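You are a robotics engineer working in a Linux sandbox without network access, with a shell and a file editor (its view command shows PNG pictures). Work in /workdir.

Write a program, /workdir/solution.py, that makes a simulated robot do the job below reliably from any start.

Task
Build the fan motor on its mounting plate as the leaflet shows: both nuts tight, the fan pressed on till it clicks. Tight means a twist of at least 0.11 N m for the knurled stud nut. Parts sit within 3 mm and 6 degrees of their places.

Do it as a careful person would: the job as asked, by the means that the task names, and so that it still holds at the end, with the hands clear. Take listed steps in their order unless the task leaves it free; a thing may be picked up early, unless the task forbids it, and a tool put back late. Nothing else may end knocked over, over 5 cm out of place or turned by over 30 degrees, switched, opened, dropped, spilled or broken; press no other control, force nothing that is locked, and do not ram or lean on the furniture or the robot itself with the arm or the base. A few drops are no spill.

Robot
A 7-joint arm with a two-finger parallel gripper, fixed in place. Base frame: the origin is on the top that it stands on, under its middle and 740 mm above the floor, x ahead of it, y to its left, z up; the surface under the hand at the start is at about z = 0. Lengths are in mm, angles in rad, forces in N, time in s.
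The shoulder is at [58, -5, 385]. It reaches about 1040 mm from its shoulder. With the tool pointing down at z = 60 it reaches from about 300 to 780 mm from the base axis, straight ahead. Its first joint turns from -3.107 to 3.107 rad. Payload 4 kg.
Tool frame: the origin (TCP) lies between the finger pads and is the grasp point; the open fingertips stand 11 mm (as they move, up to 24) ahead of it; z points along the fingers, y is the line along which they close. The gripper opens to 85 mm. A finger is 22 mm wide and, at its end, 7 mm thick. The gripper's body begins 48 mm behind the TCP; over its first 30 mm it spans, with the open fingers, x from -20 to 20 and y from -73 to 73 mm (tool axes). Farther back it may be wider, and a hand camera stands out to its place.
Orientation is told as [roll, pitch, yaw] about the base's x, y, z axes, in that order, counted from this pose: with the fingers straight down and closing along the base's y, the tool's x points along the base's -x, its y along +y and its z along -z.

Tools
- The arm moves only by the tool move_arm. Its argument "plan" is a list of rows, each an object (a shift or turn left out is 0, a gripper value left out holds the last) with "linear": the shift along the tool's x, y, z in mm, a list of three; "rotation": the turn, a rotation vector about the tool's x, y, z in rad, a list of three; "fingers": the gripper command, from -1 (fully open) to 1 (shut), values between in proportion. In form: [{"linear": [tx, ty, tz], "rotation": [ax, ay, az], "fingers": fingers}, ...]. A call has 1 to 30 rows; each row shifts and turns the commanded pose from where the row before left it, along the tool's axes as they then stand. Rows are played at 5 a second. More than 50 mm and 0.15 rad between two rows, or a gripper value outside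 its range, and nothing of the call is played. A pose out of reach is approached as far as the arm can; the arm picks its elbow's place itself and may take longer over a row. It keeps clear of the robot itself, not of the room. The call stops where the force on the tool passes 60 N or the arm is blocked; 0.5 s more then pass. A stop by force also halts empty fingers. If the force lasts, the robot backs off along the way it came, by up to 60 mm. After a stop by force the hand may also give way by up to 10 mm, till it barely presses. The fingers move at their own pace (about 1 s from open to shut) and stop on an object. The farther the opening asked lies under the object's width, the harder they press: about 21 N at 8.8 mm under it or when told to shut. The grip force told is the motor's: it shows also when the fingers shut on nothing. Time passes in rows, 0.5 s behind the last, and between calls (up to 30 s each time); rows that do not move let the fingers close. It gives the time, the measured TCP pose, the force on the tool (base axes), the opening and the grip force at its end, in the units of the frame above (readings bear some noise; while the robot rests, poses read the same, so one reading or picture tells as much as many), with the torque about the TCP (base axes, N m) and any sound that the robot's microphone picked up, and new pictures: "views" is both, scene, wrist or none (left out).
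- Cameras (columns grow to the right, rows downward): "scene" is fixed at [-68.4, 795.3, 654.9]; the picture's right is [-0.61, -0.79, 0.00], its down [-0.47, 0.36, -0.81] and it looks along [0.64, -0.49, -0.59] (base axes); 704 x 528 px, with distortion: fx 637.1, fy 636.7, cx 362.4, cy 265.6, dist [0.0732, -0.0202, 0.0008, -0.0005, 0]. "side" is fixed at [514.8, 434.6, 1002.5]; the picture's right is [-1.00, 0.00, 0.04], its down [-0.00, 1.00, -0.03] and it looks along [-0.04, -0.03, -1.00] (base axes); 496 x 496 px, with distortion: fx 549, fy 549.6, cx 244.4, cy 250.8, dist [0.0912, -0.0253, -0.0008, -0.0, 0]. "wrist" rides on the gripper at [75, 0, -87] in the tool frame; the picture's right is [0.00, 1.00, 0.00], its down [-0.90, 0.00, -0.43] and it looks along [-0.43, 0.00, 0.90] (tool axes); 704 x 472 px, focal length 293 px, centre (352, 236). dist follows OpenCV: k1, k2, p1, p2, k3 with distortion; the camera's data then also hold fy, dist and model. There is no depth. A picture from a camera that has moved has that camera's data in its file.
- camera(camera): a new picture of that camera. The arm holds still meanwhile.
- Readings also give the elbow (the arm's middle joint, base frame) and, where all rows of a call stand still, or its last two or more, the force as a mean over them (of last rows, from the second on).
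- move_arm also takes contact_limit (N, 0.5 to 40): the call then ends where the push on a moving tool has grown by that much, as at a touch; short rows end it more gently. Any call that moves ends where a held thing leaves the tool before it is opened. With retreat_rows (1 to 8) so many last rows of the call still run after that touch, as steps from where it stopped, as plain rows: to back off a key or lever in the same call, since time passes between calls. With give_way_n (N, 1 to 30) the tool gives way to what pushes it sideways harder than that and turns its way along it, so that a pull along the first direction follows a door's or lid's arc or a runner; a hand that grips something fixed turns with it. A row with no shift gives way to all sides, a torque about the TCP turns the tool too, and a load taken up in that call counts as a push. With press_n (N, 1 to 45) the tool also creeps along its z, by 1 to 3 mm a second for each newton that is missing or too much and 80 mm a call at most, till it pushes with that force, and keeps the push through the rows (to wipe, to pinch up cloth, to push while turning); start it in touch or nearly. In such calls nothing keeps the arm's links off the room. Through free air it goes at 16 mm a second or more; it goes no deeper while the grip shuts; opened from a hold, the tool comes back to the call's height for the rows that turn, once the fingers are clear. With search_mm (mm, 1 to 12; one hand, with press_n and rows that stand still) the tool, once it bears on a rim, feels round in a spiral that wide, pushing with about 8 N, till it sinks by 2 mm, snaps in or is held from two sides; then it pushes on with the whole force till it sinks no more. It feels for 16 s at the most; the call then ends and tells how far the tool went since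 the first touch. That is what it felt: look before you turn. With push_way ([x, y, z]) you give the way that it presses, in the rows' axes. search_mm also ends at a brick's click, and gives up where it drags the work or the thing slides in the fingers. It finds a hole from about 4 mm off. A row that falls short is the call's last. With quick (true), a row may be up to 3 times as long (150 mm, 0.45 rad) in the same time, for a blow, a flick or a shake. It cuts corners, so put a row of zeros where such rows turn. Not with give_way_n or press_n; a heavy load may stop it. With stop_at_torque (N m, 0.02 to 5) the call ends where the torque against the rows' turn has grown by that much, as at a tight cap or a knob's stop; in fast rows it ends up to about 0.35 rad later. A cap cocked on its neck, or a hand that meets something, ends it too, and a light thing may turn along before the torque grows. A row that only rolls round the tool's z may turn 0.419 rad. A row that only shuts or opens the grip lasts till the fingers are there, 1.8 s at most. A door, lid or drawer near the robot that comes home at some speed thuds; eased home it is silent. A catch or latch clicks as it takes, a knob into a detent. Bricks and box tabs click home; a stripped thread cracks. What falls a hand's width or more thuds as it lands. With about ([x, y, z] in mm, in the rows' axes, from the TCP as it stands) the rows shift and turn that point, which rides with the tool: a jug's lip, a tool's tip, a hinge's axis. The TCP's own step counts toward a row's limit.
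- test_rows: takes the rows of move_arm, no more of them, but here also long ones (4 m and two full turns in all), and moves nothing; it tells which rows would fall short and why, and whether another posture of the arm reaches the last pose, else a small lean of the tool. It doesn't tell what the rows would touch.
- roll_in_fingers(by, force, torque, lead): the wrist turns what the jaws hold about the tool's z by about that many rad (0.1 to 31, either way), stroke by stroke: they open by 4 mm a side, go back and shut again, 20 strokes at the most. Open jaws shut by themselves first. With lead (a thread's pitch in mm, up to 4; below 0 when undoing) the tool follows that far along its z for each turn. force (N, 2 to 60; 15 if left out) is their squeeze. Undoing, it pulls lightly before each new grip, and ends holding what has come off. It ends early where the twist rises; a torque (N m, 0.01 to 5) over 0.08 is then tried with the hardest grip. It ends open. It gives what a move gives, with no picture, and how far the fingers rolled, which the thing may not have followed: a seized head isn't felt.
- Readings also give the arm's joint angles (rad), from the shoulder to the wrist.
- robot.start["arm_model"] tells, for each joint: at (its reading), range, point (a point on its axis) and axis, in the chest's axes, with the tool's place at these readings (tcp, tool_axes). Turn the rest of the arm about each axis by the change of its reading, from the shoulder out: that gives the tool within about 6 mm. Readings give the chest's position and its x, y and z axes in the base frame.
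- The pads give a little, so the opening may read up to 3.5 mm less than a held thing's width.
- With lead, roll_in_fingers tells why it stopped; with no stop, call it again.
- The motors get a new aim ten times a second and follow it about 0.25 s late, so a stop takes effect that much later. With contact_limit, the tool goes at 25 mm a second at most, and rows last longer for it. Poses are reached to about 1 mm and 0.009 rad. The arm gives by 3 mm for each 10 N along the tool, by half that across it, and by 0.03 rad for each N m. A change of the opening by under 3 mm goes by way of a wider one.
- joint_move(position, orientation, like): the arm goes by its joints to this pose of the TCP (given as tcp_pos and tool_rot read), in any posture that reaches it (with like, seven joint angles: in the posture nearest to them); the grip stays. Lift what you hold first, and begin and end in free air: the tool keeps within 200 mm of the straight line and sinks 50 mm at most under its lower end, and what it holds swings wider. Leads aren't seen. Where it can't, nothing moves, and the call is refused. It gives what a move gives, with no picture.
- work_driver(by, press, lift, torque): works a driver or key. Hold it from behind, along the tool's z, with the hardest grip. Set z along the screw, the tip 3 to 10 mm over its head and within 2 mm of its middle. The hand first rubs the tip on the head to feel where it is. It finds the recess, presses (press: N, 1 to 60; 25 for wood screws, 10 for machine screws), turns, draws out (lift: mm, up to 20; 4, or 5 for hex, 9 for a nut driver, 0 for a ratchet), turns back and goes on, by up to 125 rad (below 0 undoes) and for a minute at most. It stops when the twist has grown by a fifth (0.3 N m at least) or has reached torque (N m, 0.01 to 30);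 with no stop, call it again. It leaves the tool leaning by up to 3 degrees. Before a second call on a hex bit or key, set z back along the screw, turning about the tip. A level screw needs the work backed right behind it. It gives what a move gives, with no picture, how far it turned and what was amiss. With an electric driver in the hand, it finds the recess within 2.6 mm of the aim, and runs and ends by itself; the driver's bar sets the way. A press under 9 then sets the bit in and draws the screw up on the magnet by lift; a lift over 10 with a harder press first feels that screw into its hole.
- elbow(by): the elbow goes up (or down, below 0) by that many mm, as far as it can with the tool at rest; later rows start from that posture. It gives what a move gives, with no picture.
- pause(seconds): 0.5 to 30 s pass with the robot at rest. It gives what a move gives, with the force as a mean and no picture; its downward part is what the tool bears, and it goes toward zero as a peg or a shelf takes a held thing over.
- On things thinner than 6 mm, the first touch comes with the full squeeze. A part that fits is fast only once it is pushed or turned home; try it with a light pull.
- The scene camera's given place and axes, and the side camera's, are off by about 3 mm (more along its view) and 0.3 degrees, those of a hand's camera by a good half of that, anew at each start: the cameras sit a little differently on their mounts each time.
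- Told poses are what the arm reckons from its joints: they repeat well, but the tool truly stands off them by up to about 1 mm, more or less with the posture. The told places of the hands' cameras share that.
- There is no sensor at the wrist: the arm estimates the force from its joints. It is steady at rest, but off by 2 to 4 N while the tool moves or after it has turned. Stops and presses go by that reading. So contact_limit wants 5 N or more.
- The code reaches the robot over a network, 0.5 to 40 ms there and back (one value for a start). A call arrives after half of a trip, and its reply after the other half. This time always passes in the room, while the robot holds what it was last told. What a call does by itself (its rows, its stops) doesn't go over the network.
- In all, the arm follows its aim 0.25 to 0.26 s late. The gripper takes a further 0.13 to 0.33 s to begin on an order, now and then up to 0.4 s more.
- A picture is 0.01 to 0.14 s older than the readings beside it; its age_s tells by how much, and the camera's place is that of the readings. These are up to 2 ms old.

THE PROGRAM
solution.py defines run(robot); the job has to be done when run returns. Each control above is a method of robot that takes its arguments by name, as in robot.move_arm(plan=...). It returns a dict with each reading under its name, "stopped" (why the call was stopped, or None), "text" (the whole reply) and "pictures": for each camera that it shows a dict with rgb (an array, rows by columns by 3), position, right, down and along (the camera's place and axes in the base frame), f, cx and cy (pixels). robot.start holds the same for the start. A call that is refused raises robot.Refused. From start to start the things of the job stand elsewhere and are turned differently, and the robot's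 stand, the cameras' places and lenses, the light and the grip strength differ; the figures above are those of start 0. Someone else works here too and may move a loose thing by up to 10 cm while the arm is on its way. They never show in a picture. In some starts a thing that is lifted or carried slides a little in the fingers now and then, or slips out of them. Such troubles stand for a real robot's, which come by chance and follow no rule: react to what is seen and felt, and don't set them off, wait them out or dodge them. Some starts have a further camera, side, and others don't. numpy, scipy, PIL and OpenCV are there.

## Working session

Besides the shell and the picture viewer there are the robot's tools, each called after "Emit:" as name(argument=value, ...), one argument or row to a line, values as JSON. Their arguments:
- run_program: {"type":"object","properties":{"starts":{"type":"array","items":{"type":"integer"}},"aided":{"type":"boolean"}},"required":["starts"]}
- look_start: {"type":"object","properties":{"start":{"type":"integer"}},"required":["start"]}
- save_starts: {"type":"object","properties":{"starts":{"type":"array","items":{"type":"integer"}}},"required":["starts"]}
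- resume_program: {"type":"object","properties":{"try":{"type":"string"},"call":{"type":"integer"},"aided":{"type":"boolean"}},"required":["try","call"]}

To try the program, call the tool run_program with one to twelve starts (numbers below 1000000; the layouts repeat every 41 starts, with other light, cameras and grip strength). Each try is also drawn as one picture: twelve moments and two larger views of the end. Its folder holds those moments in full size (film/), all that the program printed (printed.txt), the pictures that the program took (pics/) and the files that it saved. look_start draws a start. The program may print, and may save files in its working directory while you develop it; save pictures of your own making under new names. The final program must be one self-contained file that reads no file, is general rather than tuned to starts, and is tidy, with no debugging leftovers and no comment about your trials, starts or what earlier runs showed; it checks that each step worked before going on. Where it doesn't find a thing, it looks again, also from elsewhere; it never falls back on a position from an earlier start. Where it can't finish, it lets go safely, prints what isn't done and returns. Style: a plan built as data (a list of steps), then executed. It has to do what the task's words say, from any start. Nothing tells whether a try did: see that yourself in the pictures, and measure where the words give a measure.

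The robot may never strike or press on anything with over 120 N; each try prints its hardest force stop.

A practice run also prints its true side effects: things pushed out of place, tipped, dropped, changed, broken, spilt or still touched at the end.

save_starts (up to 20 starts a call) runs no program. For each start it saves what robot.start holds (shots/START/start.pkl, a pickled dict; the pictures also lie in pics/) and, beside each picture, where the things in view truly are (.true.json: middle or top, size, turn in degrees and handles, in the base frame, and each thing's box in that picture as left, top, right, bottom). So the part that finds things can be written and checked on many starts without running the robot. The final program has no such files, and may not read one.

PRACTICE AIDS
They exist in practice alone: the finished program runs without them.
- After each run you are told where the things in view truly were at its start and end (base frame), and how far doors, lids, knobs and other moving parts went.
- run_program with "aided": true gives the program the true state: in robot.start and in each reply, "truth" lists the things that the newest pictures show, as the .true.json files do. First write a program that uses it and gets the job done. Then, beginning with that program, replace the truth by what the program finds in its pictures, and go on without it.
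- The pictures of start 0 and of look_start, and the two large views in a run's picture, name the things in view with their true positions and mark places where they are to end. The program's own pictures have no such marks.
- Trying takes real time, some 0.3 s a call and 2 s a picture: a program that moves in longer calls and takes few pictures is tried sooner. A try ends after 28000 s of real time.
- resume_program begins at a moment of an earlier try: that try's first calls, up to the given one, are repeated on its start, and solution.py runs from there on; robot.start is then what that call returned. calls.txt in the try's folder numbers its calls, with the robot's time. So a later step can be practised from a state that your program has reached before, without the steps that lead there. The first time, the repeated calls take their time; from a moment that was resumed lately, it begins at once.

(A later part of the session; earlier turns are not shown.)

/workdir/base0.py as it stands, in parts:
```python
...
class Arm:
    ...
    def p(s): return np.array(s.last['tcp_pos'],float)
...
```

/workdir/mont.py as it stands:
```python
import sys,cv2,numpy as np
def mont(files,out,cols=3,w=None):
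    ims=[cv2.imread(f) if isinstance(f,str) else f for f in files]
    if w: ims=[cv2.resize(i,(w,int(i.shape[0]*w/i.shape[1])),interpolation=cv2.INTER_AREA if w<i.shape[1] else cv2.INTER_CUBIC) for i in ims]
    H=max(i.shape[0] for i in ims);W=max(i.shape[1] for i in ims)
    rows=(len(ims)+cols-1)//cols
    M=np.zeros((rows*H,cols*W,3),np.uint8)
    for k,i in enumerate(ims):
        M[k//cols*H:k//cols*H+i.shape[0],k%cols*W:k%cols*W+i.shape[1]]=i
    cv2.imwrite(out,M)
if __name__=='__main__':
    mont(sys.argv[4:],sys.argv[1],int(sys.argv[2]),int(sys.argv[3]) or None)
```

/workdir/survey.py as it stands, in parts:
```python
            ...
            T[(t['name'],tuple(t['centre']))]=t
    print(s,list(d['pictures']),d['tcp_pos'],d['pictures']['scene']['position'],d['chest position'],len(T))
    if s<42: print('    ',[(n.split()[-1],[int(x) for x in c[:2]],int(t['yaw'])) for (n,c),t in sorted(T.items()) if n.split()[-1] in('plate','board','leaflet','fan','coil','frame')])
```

Emit:
run_program(
  starts=[0],
  aided=true,
)

```text
start 0: the program ran to its end; ended at 112 s after 103 calls; force stops 0; side effects: none; picture: runs/005_start0/film.png
truly, at the start (base frame, mm): bearing bracket middle [712.0, 361.0, 19.0], turned 162.0 degrees; bearing bracket middle [613.0, 393.0, 19.0], turned 162.0 degrees; stud spacer middle [305.0, 256.0, 15.0], turned 164.0 degrees; stud spacer middle [265.0, 267.0, 15.0], turned 164.0 degrees; stud spacer middle [318.0, 301.0, 15.0], turned 164.0 degrees; stud spacer middle [278.0, 312.0, 15.0], turned 164.0 degrees; laminated motor frame middle [683.0, 276.0, 17.0], turned 162.0 degrees; field coil middle [587.0, 306.0, 24.0], turned 168.0 degrees; rotor middle [203.0, 398.0, 63.0], turned 164.0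 degrees; knurled stud nut middle [325.0, 361.0, 14.0], turned 164.0 degrees; knurled stud nut middle [275.0, 376.0, 14.0], turned 164.0 degrees; fan middle [186.0, 312.0, 21.0], turned 164.0 degrees; motor leaflet middle [444.0, 63.0, 133.0], turned -178.0 degrees; motor mounting plate middle [440.0, 320.0, 52.0], turned 180.0 degrees; core board middle [646.0, 324.0, 8.0], turned 162.0 degrees
truly, at the end (base frame, mm): bearing bracket middle [712.0, 361.0, 19.0], turned 162.0 degrees; bearing bracket middle [613.0, 393.0, 19.0], turned 162.0 degrees; stud spacer middle [305.0, 256.0, 15.0], turned 164.0 degrees; stud spacer middle [265.0, 267.0, 15.0], turned 164.0 degrees; stud spacer middle [318.0, 301.0, 15.0], turned 164.0 degrees; stud spacer middle [279.0, 313.0, 15.0], turned 164.0 degrees; laminated motor frame middle [683.0, 276.0, 17.0], turned 162.0 degrees; field coil middle [587.0, 306.0, 24.0], turned 168.0 degrees; rotor middle [203.0, 398.0, 63.0], turned 164.0 degrees; knurled stud nut middle [325.0, 361.0, 14.0], turned 164.0 degrees; knurled stud nut middle [275.0, 376.0, 14.0], turned 164.0 degrees; fan middle [186.0, 312.0, 21.0], turned 164.0 degrees; rotor board middle [244.0, 331.0, 12.0], turned 164.0 degrees; motor mounting plate middle [440.0, 320.0, 52.0], turned 180.0 degrees; motor leaflet middle [444.0, 63.0, 133.0], turned -178.0 degrees
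[-0.003 -0.     0.002] [-5.2, -0.6, -4.3] [0.136, 0.613, -0.639, 2.335, 0.056, 0.021, 0.88] 83.2
go [300.  299.8  49.4] err [0.9  0.48 0.54] [0.001 0.    0.002] [-5.4, 0.7, -3.4] [0.295, 0.981, -0.414, 2.34, 0.126, -0.358, 0.949] 85.2
go [300.9 300.3 170. ] err [-0.3 -1.   1. ] [ 0.005  0.001 -0.005] [-3.6, 0.5, -4.2] [0.117, 0.62, -0.653, 2.328, 0.103, 0.031, 0.846] 86.8
go [310.  345.9 170. ] err [ 0.5   0.19 -0.8 ] [ 0.003 -0.001  0.006] [-3.8, 3.5, -6.9] [1.054, 0.881, -0.08, 1.436, 0.281, 1.299, 0.304] 88.7
go [310.  345.9  61.7] err [-0.3   0.19  0.71] [-0.003 -0.001 -0.002] [-4.7, 4.0, -6.4] [1.065, 1.07, -0.066, 1.443, 0.311, 1.107, 0.257] 89.8
go [309.7 346.1 170. ] err [ 0.  -0.1 -0.3] [-0.001  0.005  0.   ] [-4.1, 4.2, -7.8] [1.049, 0.876, -0.093, 1.445, 0.293, 1.292, 0.3] 91.1
go [203.  367.9 170. ] err [0.5  0.04 0.  ] [-0.     0.    -0.003] [-5.0, 0.3, -3.1] [0.719, 0.538, -0.398, 2.389, 0.169, -0.134, 0.377] 93.3
go [203.  367.9 139.4] err [ 0.1  -0.76 -0.56] [ 0.001 -0.002 -0.002] [-4.3, 0.5, -3.6] [0.777, 0.637, -0.323, 2.41, 0.164, -0.258, 0.403] 94.0
go [203.1 367.1 170. ] err [-0.5  0.1 -0.7] [ 0.001  0.    -0.002] [-5.1, 1.4, -3.3] [0.721, 0.539, -0.396, 2.393, 0.173, -0.136, 0.372] 95.5
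go [203.  430.3 170. ] err [0.5  0.51 0.2 ] [0.004 0.002 0.002] [-4.8, 5.4, -6.8] [1.342, 1.114, 0.0, 1.004, 0.145, 1.71, 0.194] 98.2
go [203.  430.3 123. ] err [ 0.4  -0.29 -0.06] [0.004 0.    0.002] [-3.4, 5.7, -7.3] [1.342, 1.187, -0.003, 1.005, 0.145, 1.637, 0.18] 99.1
go [203.4 430.  170. ] err [-0.6 -0.1  0.8] [0.001 0.004 0.001] [-5.0, 5.3, -7.5] [1.34, 1.108, -0.009, 1.011, 0.148, 1.705, 0.188] 100.0
go [200.  282.2 170. ] err [0.8  8.13 0.3 ] [ 0.001 -0.07  -0.008] [-3.6, 0.4, -4.3] [0.543, 0.473, -0.459, 2.531, 0.133, -0.12, 0.518] 102.5
go [200.  282.2 139.4] err [ 0.9   8.23 29.83] [ 0.003 -0.072 -0.008] [-3.9, 0.6, -4.4] [0.517, 0.487, -0.496, 2.529, -0.04, -0.122, 0.691] 103.8
go [200.9 290.4 170. ] err [-0.1  0.2  0.3] [-0.002 -0.    -0.   ] [-4.1, 0.8, -4.4] [0.515, 0.482, -0.499, 2.529, -0.04, -0.117, 0.689] 104.5
go [197.1 312.  170. ] err [0.54 0.   0.8 ] [ 0.005 -0.002 -0.002] [-5.3, 5.1, -7.4] [1.148, 0.583, 0.3, 2.051, -0.562, 0.812, -0.429] 108.4
go [197.1 312.   86.7] err [-0.86 -1.2  -0.34] [ 0.003 -0.004 -0.002] [-6.3, 3.9, -8.3] [1.059, 0.784, 0.178, 2.079, -0.698, 0.592, -0.276] 109.7
go [196.2 310.8 250. ] err [-0.1  2.1 -0.9] [-0.003  0.006  0.005] [-5.3, 5.2, -7.8] [1.215, 0.421, 0.368, 1.97, -0.438, 1.025, -0.588] 112.0
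```

```bash
cd /workdir; head -60 runs/005_start0/printed.txt | cut -c1-170; python3 - <<'E'
import pickle,cv2
from mont import mont
L=pickle.load(open('runs/005_start0/log.pkl','rb'))
ims=[cv2.rotate(p['rgb'][:,:,::-1],cv2.ROTATE_180)[76:396,192:512] for p in L]
for k in range(4): mont(ims[4*k:4*k+4],f'v/{"abcd"[k]}.png',2,800)
E
```

```text
go [480 330 350] err [0.1 0.6 0.4] [ 0.003 -0.002  0.002] [-0.3, 0.0, -1.0] [0.257, 0.712, -0.826, 1.222, 0.511, 1.415, 2.108] 1.8
go [440 330 200] err [-0.9 -0.5  0.1] [ 0.007  0.005 -0.002] [-5.3, 2.3, -4.8] [0.476, 0.716, -0.377, 1.588, 0.304, 0.897, 0.613] 4.7
pause [439.4 330.  200.3] [-0.007, 0.006, -1.567] [-5.3, 2.3, -5.0]
pause [439.4 330.  200.3] [-0.007, 0.006, -1.567] [-5.1, 2.3, -5.0]
pause [439.4 330.  200.3] [-0.007, 0.006, -1.567] [-5.3, 2.1, -5.1]
zero [439.4 330.  200.3] [-0.007, 0.006, -1.567] [-5.2, 2.2, -5.1]
zero [439.4 330.  200.3] [-0.007, 0.006, -1.567] [-5.4, 2.3, -5.2]
zero [439.4 330.  200.3] [-0.007, 0.006, -1.567] [-5.2, 2.5, -5.4]
x.3 [439.4 330.  200.3] [-0.007, 0.006, -1.567] [-5.4, 2.4, -5.4]
x.3 [439.4 330.  200.3] [-0.007, 0.006, -1.567] [-5.6, 2.4, -5.3]
x.3 [439.4 330.  200.3] [-0.007, 0.006, -1.567] [-5.5, 2.5, -5.3]
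x.3 [439.3 331.5 200.1] [-0.007, 0.006, -1.567] [-5.8, 1.9, -4.7]
x.3 [439.2 331.4 200. ] [-0.009, 0.006, -1.567] [-5.8, 1.7, -4.7]
x.3 [439.2 331.4 200.1] [-0.007, 0.006, -1.567] [-5.5, 1.7, -4.8]
x-.3 [439.2 331.4 200. ] [-0.007, 0.006, -1.567] [-5.4, 1.7, -4.9]
x-.3 [439.2 331.4 200. ] [-0.007, 0.006, -1.567] [-5.5, 1.6, -4.8]
x-.3 [439.2 331.4 200. ] [-0.007, 0.006, -1.567] [-5.6, 1.9, -4.7]
x-.3 [439.3 329.9 200.1] [-0.009, 0.006, -1.567] [-4.9, 2.4, -4.9]
x-.3 [439.3 330.  200.2] [-0.007, 0.006, -1.567] [-5.0, 2.2, -4.7]
x-.3 [439.3 330.  200.1] [-0.009, 0.006, -1.567] [-4.9, 2.2, -4.6]
y.3 [439.3 330.  200.1] [-0.009, 0.006, -1.567] [-4.7, 2.3, -4.7]
y.3 [439.3 330.  200.1] [-0.007, 0.006, -1.567] [-4.8, 2.3, -4.6]
y.3 [440.3 329.4 200. ] [-0.007, 0.006, -1.567] [-5.5, 2.3, -4.5]
y.3 [440.2 329.4 199.9] [-0.009, 0.006, -1.567] [-5.4, 2.2, -4.5]
y.3 [440.6 330.1 199.9] [-0.009, 0.006, -1.567] [-5.6, 2.5, -5.4]
y.3 [440.5 329.8 200.1] [-0.007, 0.006, -1.567] [-5.4, 2.5, -5.4]
z5 [441.  330.2 195.4] [-0.009, 0.006, -1.567] [-5.3, 1.7, -5.5]
z5 [440.6 329.7 190.2] [-0.009, 0.006, -1.567] [-4.8, 2.5, -5.7]
z5 [440.8 330.1 185.6] [-0.009, 0.006, -1.567] [-4.3, 2.7, -5.1]
z5 [440.9 330.  180.1] [-0.009, 0.006, -1.567] [-5.5, 3.1, -5.7]
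z5 [441.  330.2 175.6] [-0.009, 0.006, -1.567] [-5.1, 3.4, -5.2]
z5 [440.5 329.3 170.1] [-0.009, 0.004, -1.567] [-5.0, 3.2, -5.1]
z-5 [440.9 330.  175. ] [-0.007, 0.006, -1.567] [-4.9, 2.9, -5.6]
z-5 [440.6 329.6 180.2] [-0.007, 0.006, -1.567] [-3.8, 3.5, -5.0]
z-5 [440.8 329.7 185.6] [-0.007, 0.006, -1.567] [-3.5, 2.3, -5.4]
z-5 [441.1 329.9 190. ] [-0.007, 0.006, -1.567] [-3.3, 2.4, -5.5]
z-5 [441.  329.8 195.4] [-0.009, 0.006, -1.567] [-4.0, 2.6, -5.7]
z-5 [441.1 330.1 200.5] [-0.007, 0.006, -1.567] [-4.0, 3.1, -5.7]
go [441.1 330.1 200.5] err [-0.2 -0.1 -0.2] [0. 0. 0.] [-4.3, 3.4, -6.0] [0.476, 0.719, -0.377, 1.581, 0.304, 0.902, 0.616] 33.5
go [440. 280. 170.] err [-0.3  -0.22  0.1 ] [-0.004 -0.002 -0.002] [-4.1, -0.1, -3.6] [-0.094, 0.77, -0.693, 1.965, 0.178, 0.353, 1.011] 34.8
go [440.  280.  124.4] err [-0.2  -0.12  0.13] [ 0.003 -0.002  0.   ] [-4.9, -0.6, -2.6] [-0.052, 0.866, -0.628, 1.977, 0.216, 0.251, 1.016] 35.8
go [439.8 279.9 170. ] err [ 0.6 -0.5  0.8] [-0.003 -0.001  0.001] [-4.2, 0.1, -3.4] [-0.099, 0.773, -0.698, 1.96, 0.185, 0.363, 1.004] 36.7
go [440.  288.1 170. ] err [-0.5  0.7 -0.9] [ 0.002  0.005 -0.004] [-4.0, 2.4, -5.2] [0.428, 0.716, -0.339, 1.714, 0.314, 0.763, 0.658] 38.1
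go [440.  288.1 126.5] err [ 0.   -0.9  -0.01] [-0.002 -0.004  0.003] [-5.2, 1.2, -4.7] [0.457, 0.791, -0.295, 1.738, 0.349, 0.667, 0.62] 39.0
go [440.  287.2 170. ] err [-0.2  0.2  0.6] [-0.003  0.    -0.   ] [-4.3, 3.1, -5.5] [0.436, 0.71, -0.33, 1.714, 0.319, 0.768, 0.644] 40.0
go [440. 336. 170.] err [ 0.8  -0.89 -0.4 ] [0.002 0.003 0.003] [-4.2, 4.0, -7.0] [0.869, 1.07, -0.133, 1.051, 0.442, 1.55, 0.475] 41.5
go [440. 336. 126.] err [-0.3   0.81 -0.07] [-0.002 -0.003 -0.007] [-4.6, 4.9, -7.2] [0.876, 1.14, -0.129, 1.052, 0.45, 1.489, 0.456] 42.4
go [439.7 336.8 170. ] err [-0.5  0.3  0. ] [ 0.001  0.005 -0.   ] [-4.9, 4.8, -7.1] [0.874, 1.072, -0.134, 1.049, 0.443, 1.552, 0.48] 43.3
go [422.2 320.  170. ] err [ 0.24 -0.1   0.5 ] [-0.001 -0.002 -0.002] [-1.1, 0.0, -1.6] [0.546, 0.679, -0.466, 1.92, 0.986, 0.635, 1.424] 46.2
go [422.2 320.  134.1] err [-0.76  0.3  -0.3 ] [0.004 0.005 0.002] [-0.6, 0.2, -1.6] [0.597, 0.749, -0.394, 1.934, 1.072, 0.567, 1.325] 47.0
go [421.4 320.3 170. ] err [ 0.7 -1.  -0.1] [-0.001 -0.002 -0.001] [-1.7, 0.3, -2.3] [0.545, 0.682, -0.469, 1.916, 0.979, 0.642, 1.428] 47.7
go [683.  245.8 170. ] err [ 0.4  -0.44  0.3 ] [-0.001 -0.002  0.002] [-4.3, 1.7, -3.0] [-0.072, 1.114, -0.627, 1.04, 0.152, 0.981, 1.281] 50.8
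go [683.  245.8  54.4] err [-1.1   0.86 -0.96] [ 0.001 -0.002  0.002] [-4.3, 0.6, -3.0] [-0.059, 1.29, -0.595, 1.052, 0.183, 0.808, 1.335] 52.1
go [681.9 246.7 170. ] err [-0.6 -1.4  1.2] [-0.002 -0.001 -0.001] [-3.9, 0.8, -3.9] [-0.072, 1.107, -0.623, 1.052, 0.148, 0.974, 1.279] 53.2
go [683.  266.3 170. ] err [ 0.3   0.57 -0.5 ] [-0.002  0.005 -0.002] [-4.3, 2.3, -5.4] [0.422, 1.23, -0.264, 0.536, 0.419, 1.496, 0.993] 55.0
go [683.  266.3  65.6] err [ 1.1  -0.13  0.73] [-0.     0.001 -0.002] [-5.6, 3.4, -5.4] [0.422, 1.358, -0.244, 0.576, 0.426, 1.335, 0.958] 56.9
go [684.1 266.2 170. ] err [-0.7 -0.1 -1.1] [0. 0. 0.] [-4.4, 2.2, -5.1] [0.428, 1.234, -0.248, 0.527, 0.408, 1.503, 0.998] 58.8
go [587.  275.8 170. ] err [0.   1.56 0.1 ] [-0.001 -0.     0.001] [-5.1, 0.4, -2.8] [-0.073, 0.956, -0.634, 1.45, 0.131, 0.705, 1.183] 61.1
go [587.  275.8  64.4] err [ 0.   -1.64  1.24] [-0.001 -0.     0.001] [-4.5, 0.6, -3.2] [-0.056, 1.136, -0.583, 1.468, 0.183, 0.527, 1.223] 63.0
go [587.  274.2 170. ] err [ 0.2  0.6 -1. ] [0. 0. 0.] [-4.5, 0.2, -3.4] [-0.082, 0.958, -0.641, 1.454, 0.14, 0.703, 1.182] 64.9
```

View /workdir/v/a.png

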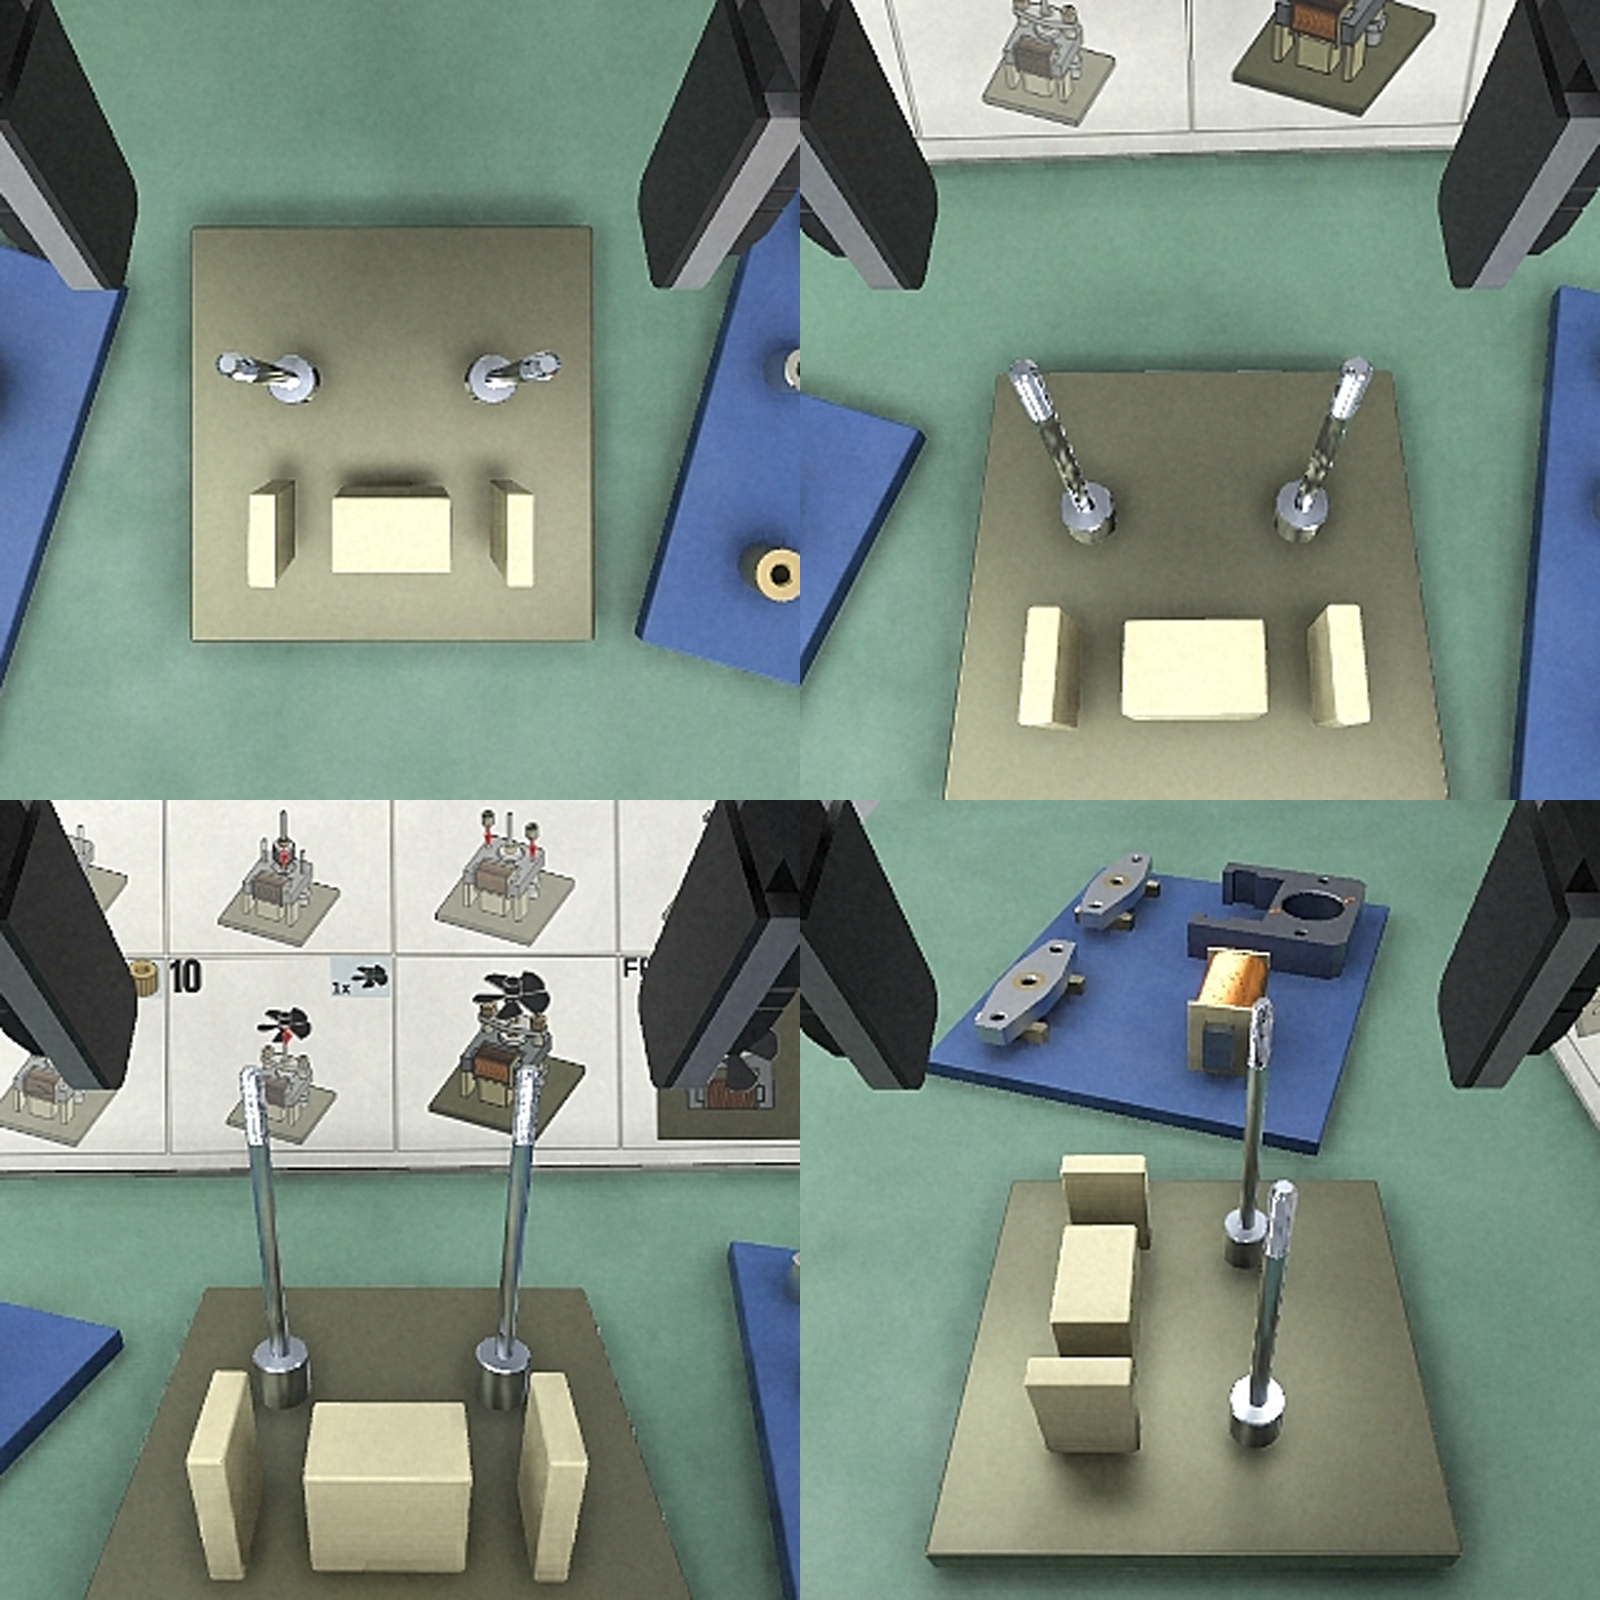

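View /workdir/v/b.png

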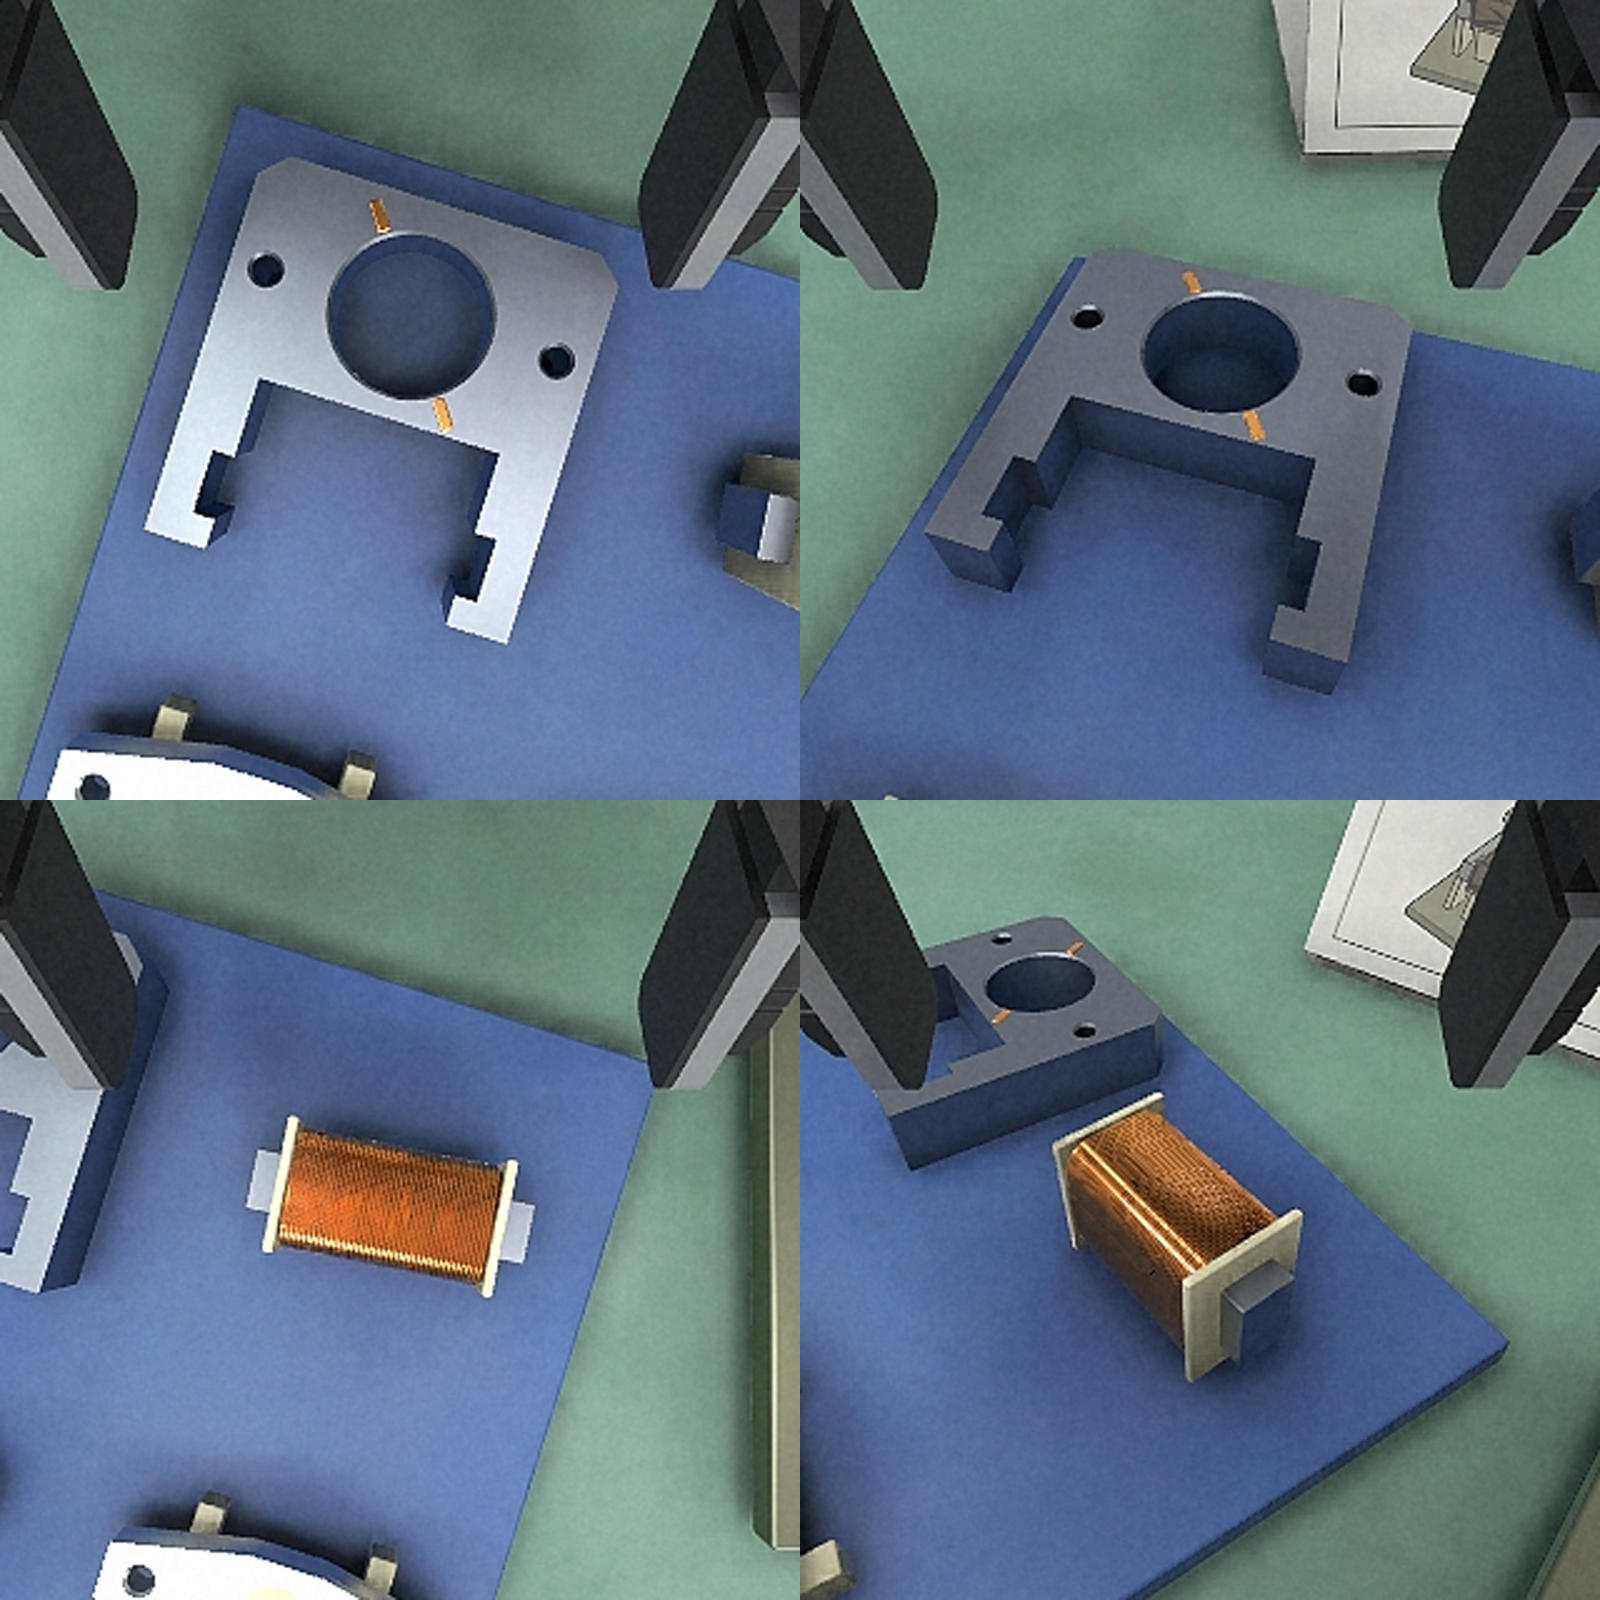

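View /workdir/v/c.png

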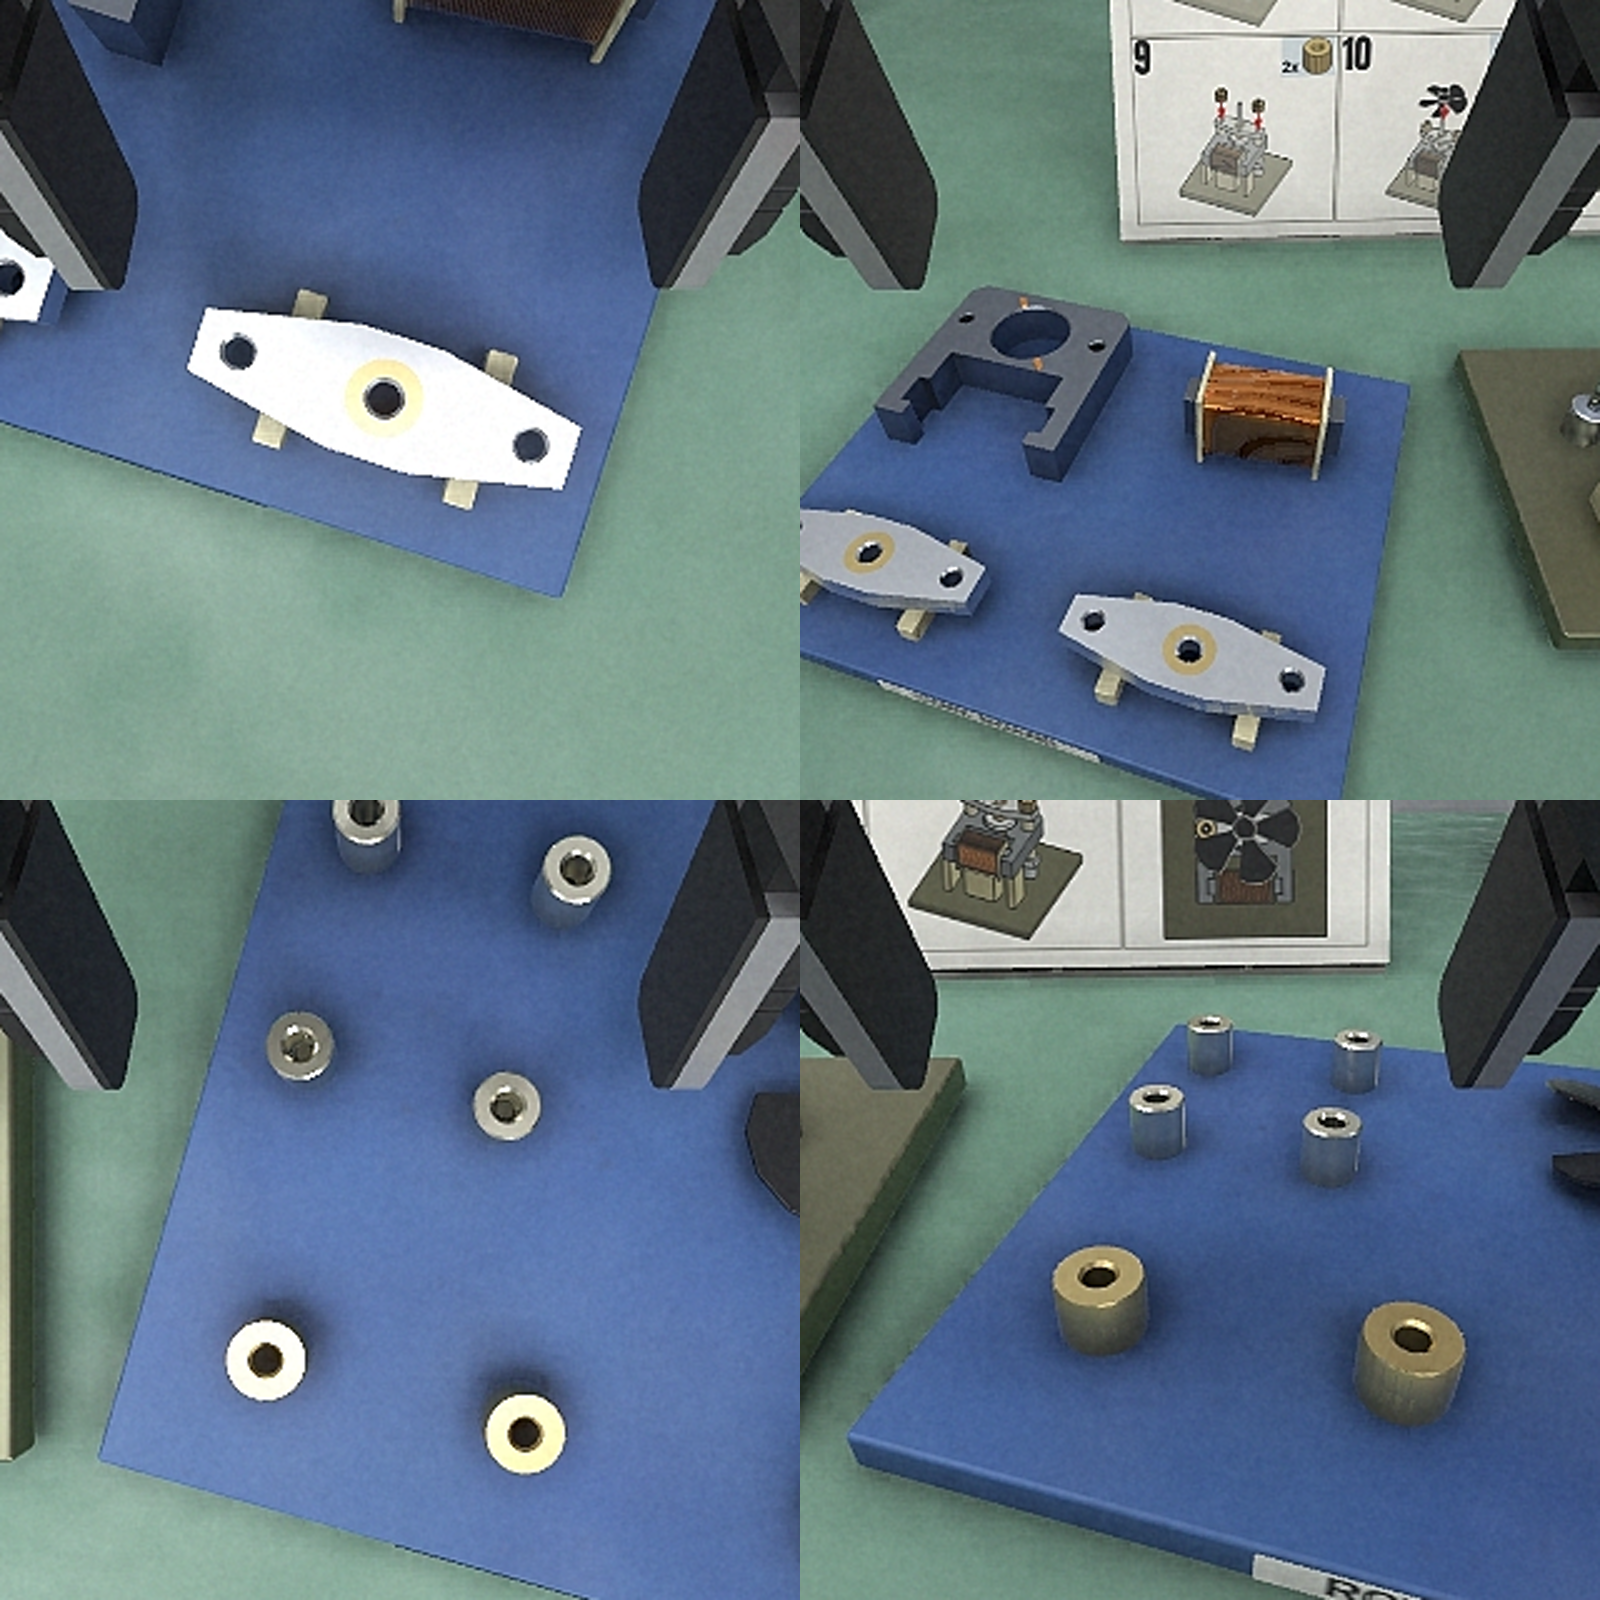

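View /workdir/v/d.png

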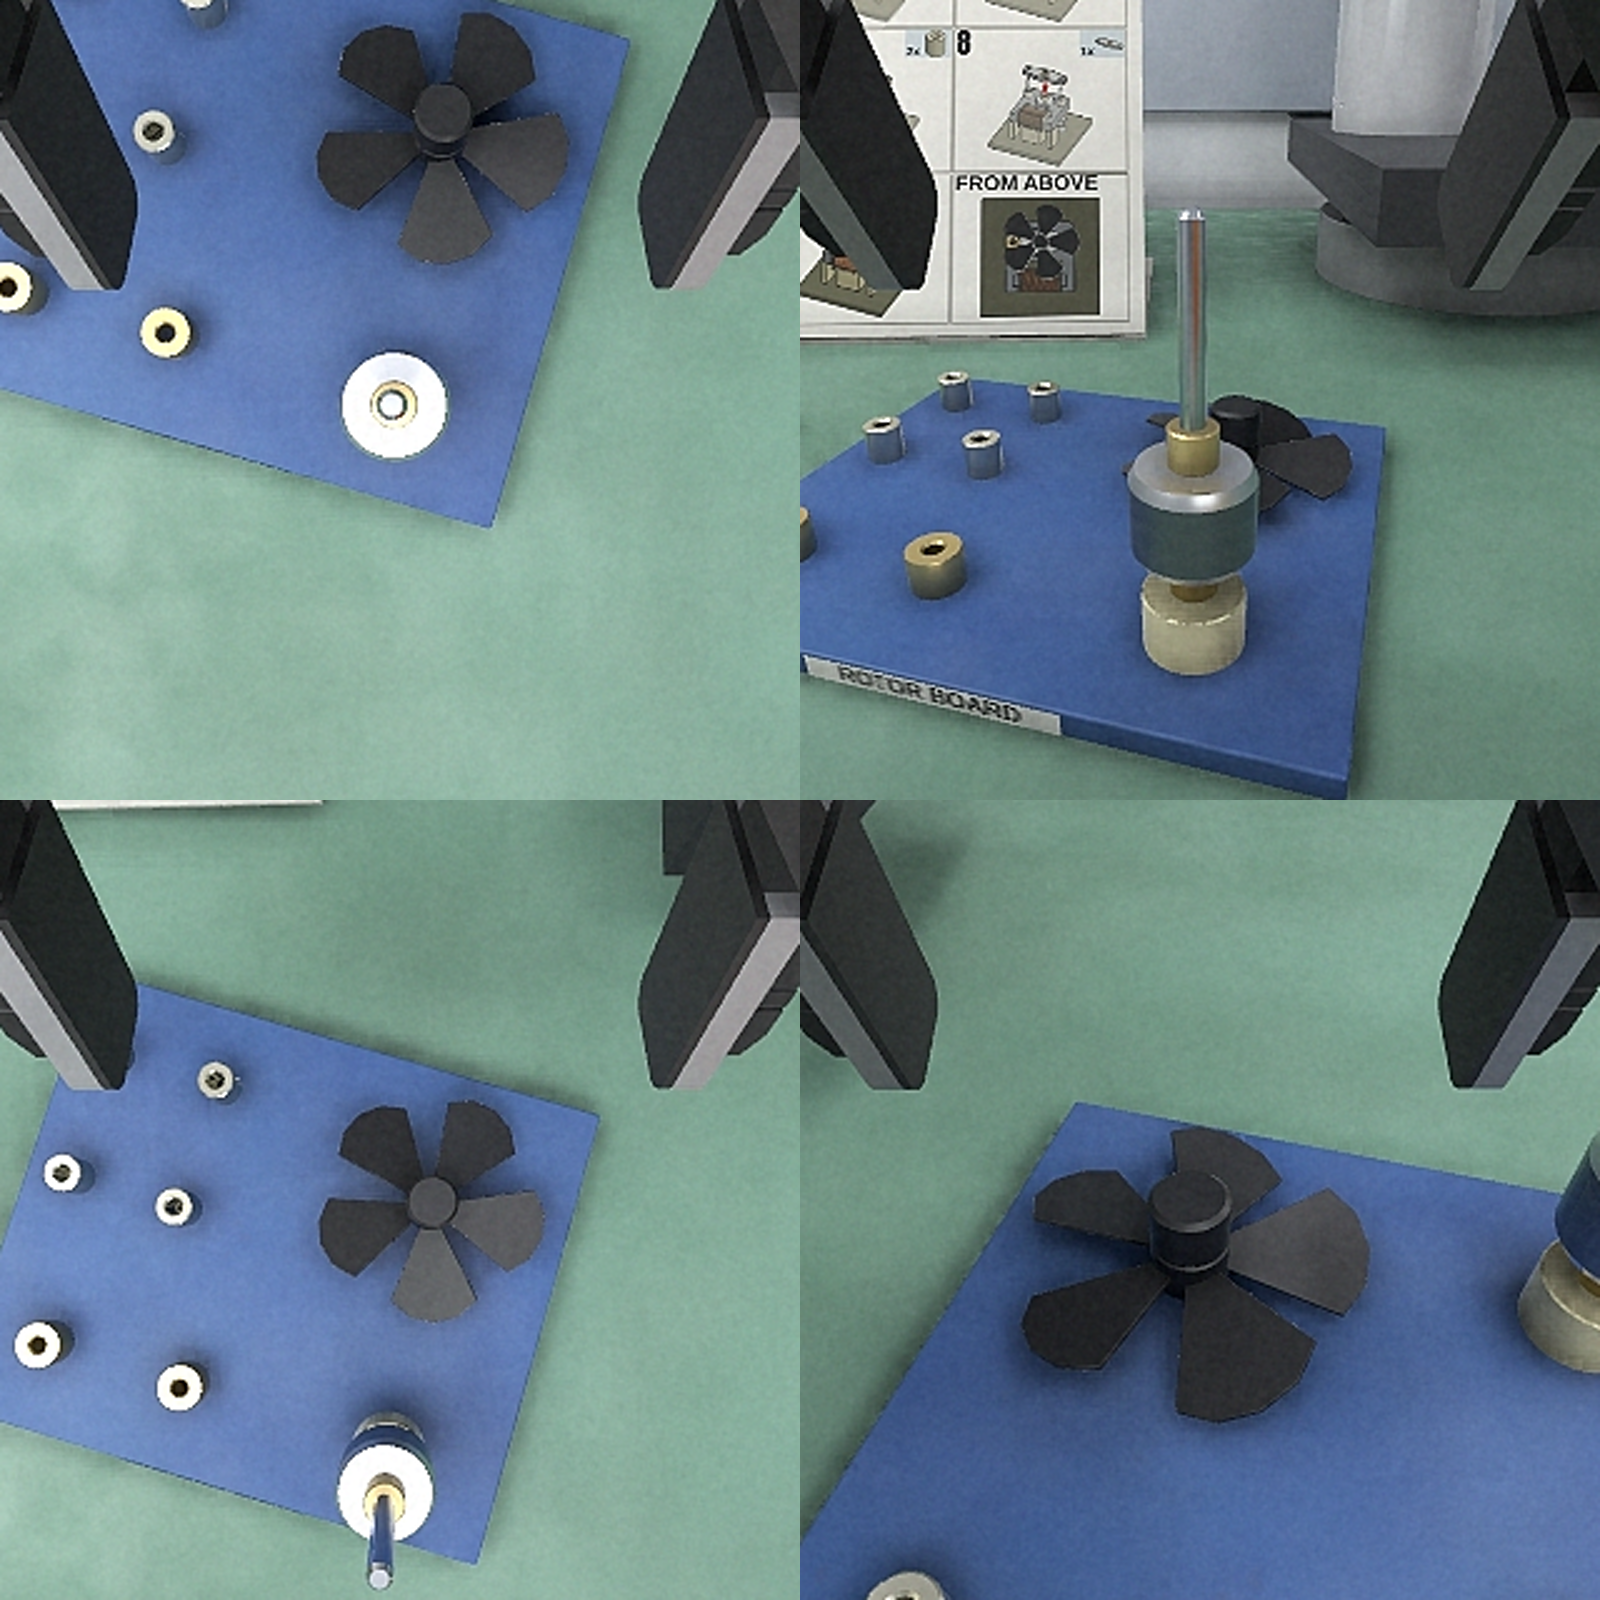

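```bash
cd /workdir; cat > tools.py <<'E'
import numpy as np,cv2,pickle,json
from mont import mont
def proj(pic,P):
    d=np.asarray(P,float)-pic['position']
    z=d@pic['along']
    return np.stack([pic['cx']+pic['f']*(d@pic['right'])/z,pic['cy']+pic['f']*(d@pic['down'])/z],-1)
def plane(pic,o,ex,ey,half,res=10,grid=10,off=0.5):
    hx,hy=(half,half) if np.isscalar(half) else half
    u=(np.arange(int(2*hx*res))+.5)/res-hx; v=(np.arange(int(2*hy*res))+.5)/res-hy
    P=np.array(o,float)+u[None,:,None]*np.array(ex)-v[:,None,None]*np.array(ey)
    uv=(proj(pic,P)-off).astype(np.float32)
    im=cv2.remap(np.ascontiguousarray(pic['rgb'][:,:,::-1]),uv[...,0],uv[...,1],cv2.INTER_CUBIC)
    if grid:
        ov=im.copy()
        for g in np.arange(-int(hx//grid)*grid,hx,grid):
            x=int((g+hx)*res); cv2.line(ov,(x,0),(x,im.shape[0]),(0,0,255),1); cv2.putText(im,str(int(g)),(x+2,12),0,.45,(0,255,255));cv2.putText(ov,str(int(g)),(x+2,12),0,.45,(0,255,255))
        for g in np.arange(-int(hy//grid)*grid,hy,grid):
            y=int((hy-g)*res); cv2.line(ov,(0,y),(im.shape[1],y),(0,0,255),1); cv2.putText(im,str(int(g)),(2,y-2),0,.45,(0,255,255));cv2.putText(ov,str(int(g)),(2,y-2),0,.45,(0,255,255))
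        im=cv2.addWeighted(im,.6,ov,.4,0)
    return im
def ortho(pic,c,yaw,half,res=10,grid=10):
    return plane(pic,c,[np.cos(yaw),np.sin(yaw),0],[-np.sin(yaw),np.cos(yaw),0],half,res,grid)
def tri(obs):
    A=np.zeros((3,3));b=np.zeros(3)
    for pic,(u,v) in obs:
        d=pic['along']+pic['right']*(u-pic['cx'])/pic['f']+pic['down']*(v-pic['cy'])/pic['f']; d/=np.linalg.norm(d)
        M=np.eye(3)-np.outer(d,d);A+=M;b+=M@pic['position']
    return np.linalg.solve(A,b)
E
python3 - <<'E'
from tools import *
L={p['name']:p for p in pickle.load(open('runs/005_start0/log.pkl','rb'))}
def uv(x,y): return (704-(192+(x%800)/2.5),472-(76+(y%800)/2.5))
N=['plate_top','plate_obl','plate_obl2','plate_obl3']
for nm,pts in dict(studA=[(228,361),(1021,366),(250,1070),(1262,1002)],studB=[(548,361),(1358,365),(530,1070),(1283,1186)],colA=[(293,379),(1085,503),(280,1355),(1247,1227)],colB=[(492,379),(1303,502),(504,1356),(1258,1396)],
  mid1=[(332,497),(1124,620),(314,1403),(1137,1226)],mid2=[(450,573),(1268,711),(472,1478),(1052,1320)],s1=[(249,493),(1028,607),(217,1373),(1145,1156)],s2=[(275,587),(1052,721),(222,1462),(1060,1173)],p1=[(191,227),(998,372),(205,1289),(1379,1182)]).items():
    print(nm,tri([(L[n],uv(*p)) for n,p in zip(N,pts)]).round(1))
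d=np.radians
mont([ortho(L['frame_top'],[683,276,26],d(-18),45),ortho(L['br_top'],[613,393,23],d(-18),45),ortho(L['coil_top'],[587,306,40],d(-12),45),ortho(L['fan_top'],[186,312,34],d(-16),45)],'v/a.png',2)
mont([plane(L['rot_obl'],[203,398,60],[1,0,0],[0,0,1],(30,62)),plane(L['plate_obl2'],[455,305,60],[1,0,0],[0,0,1],(50,62))],'v/b.png',2)
E
```

```text
studA [471.6 304.1 103. ]
studB [413.9 304.  103. ]
colA [471.4 303.8  24.7]
colB [413.7 303.9  25.6]
mid1 [458.4 336.1  40.2]
mid2 [426.6 355.6  41.3]
s1 [479.  334.3  47.2]
s2 [472.  357.9  47.6]
p1 [504.5 255.9   9.9]
```

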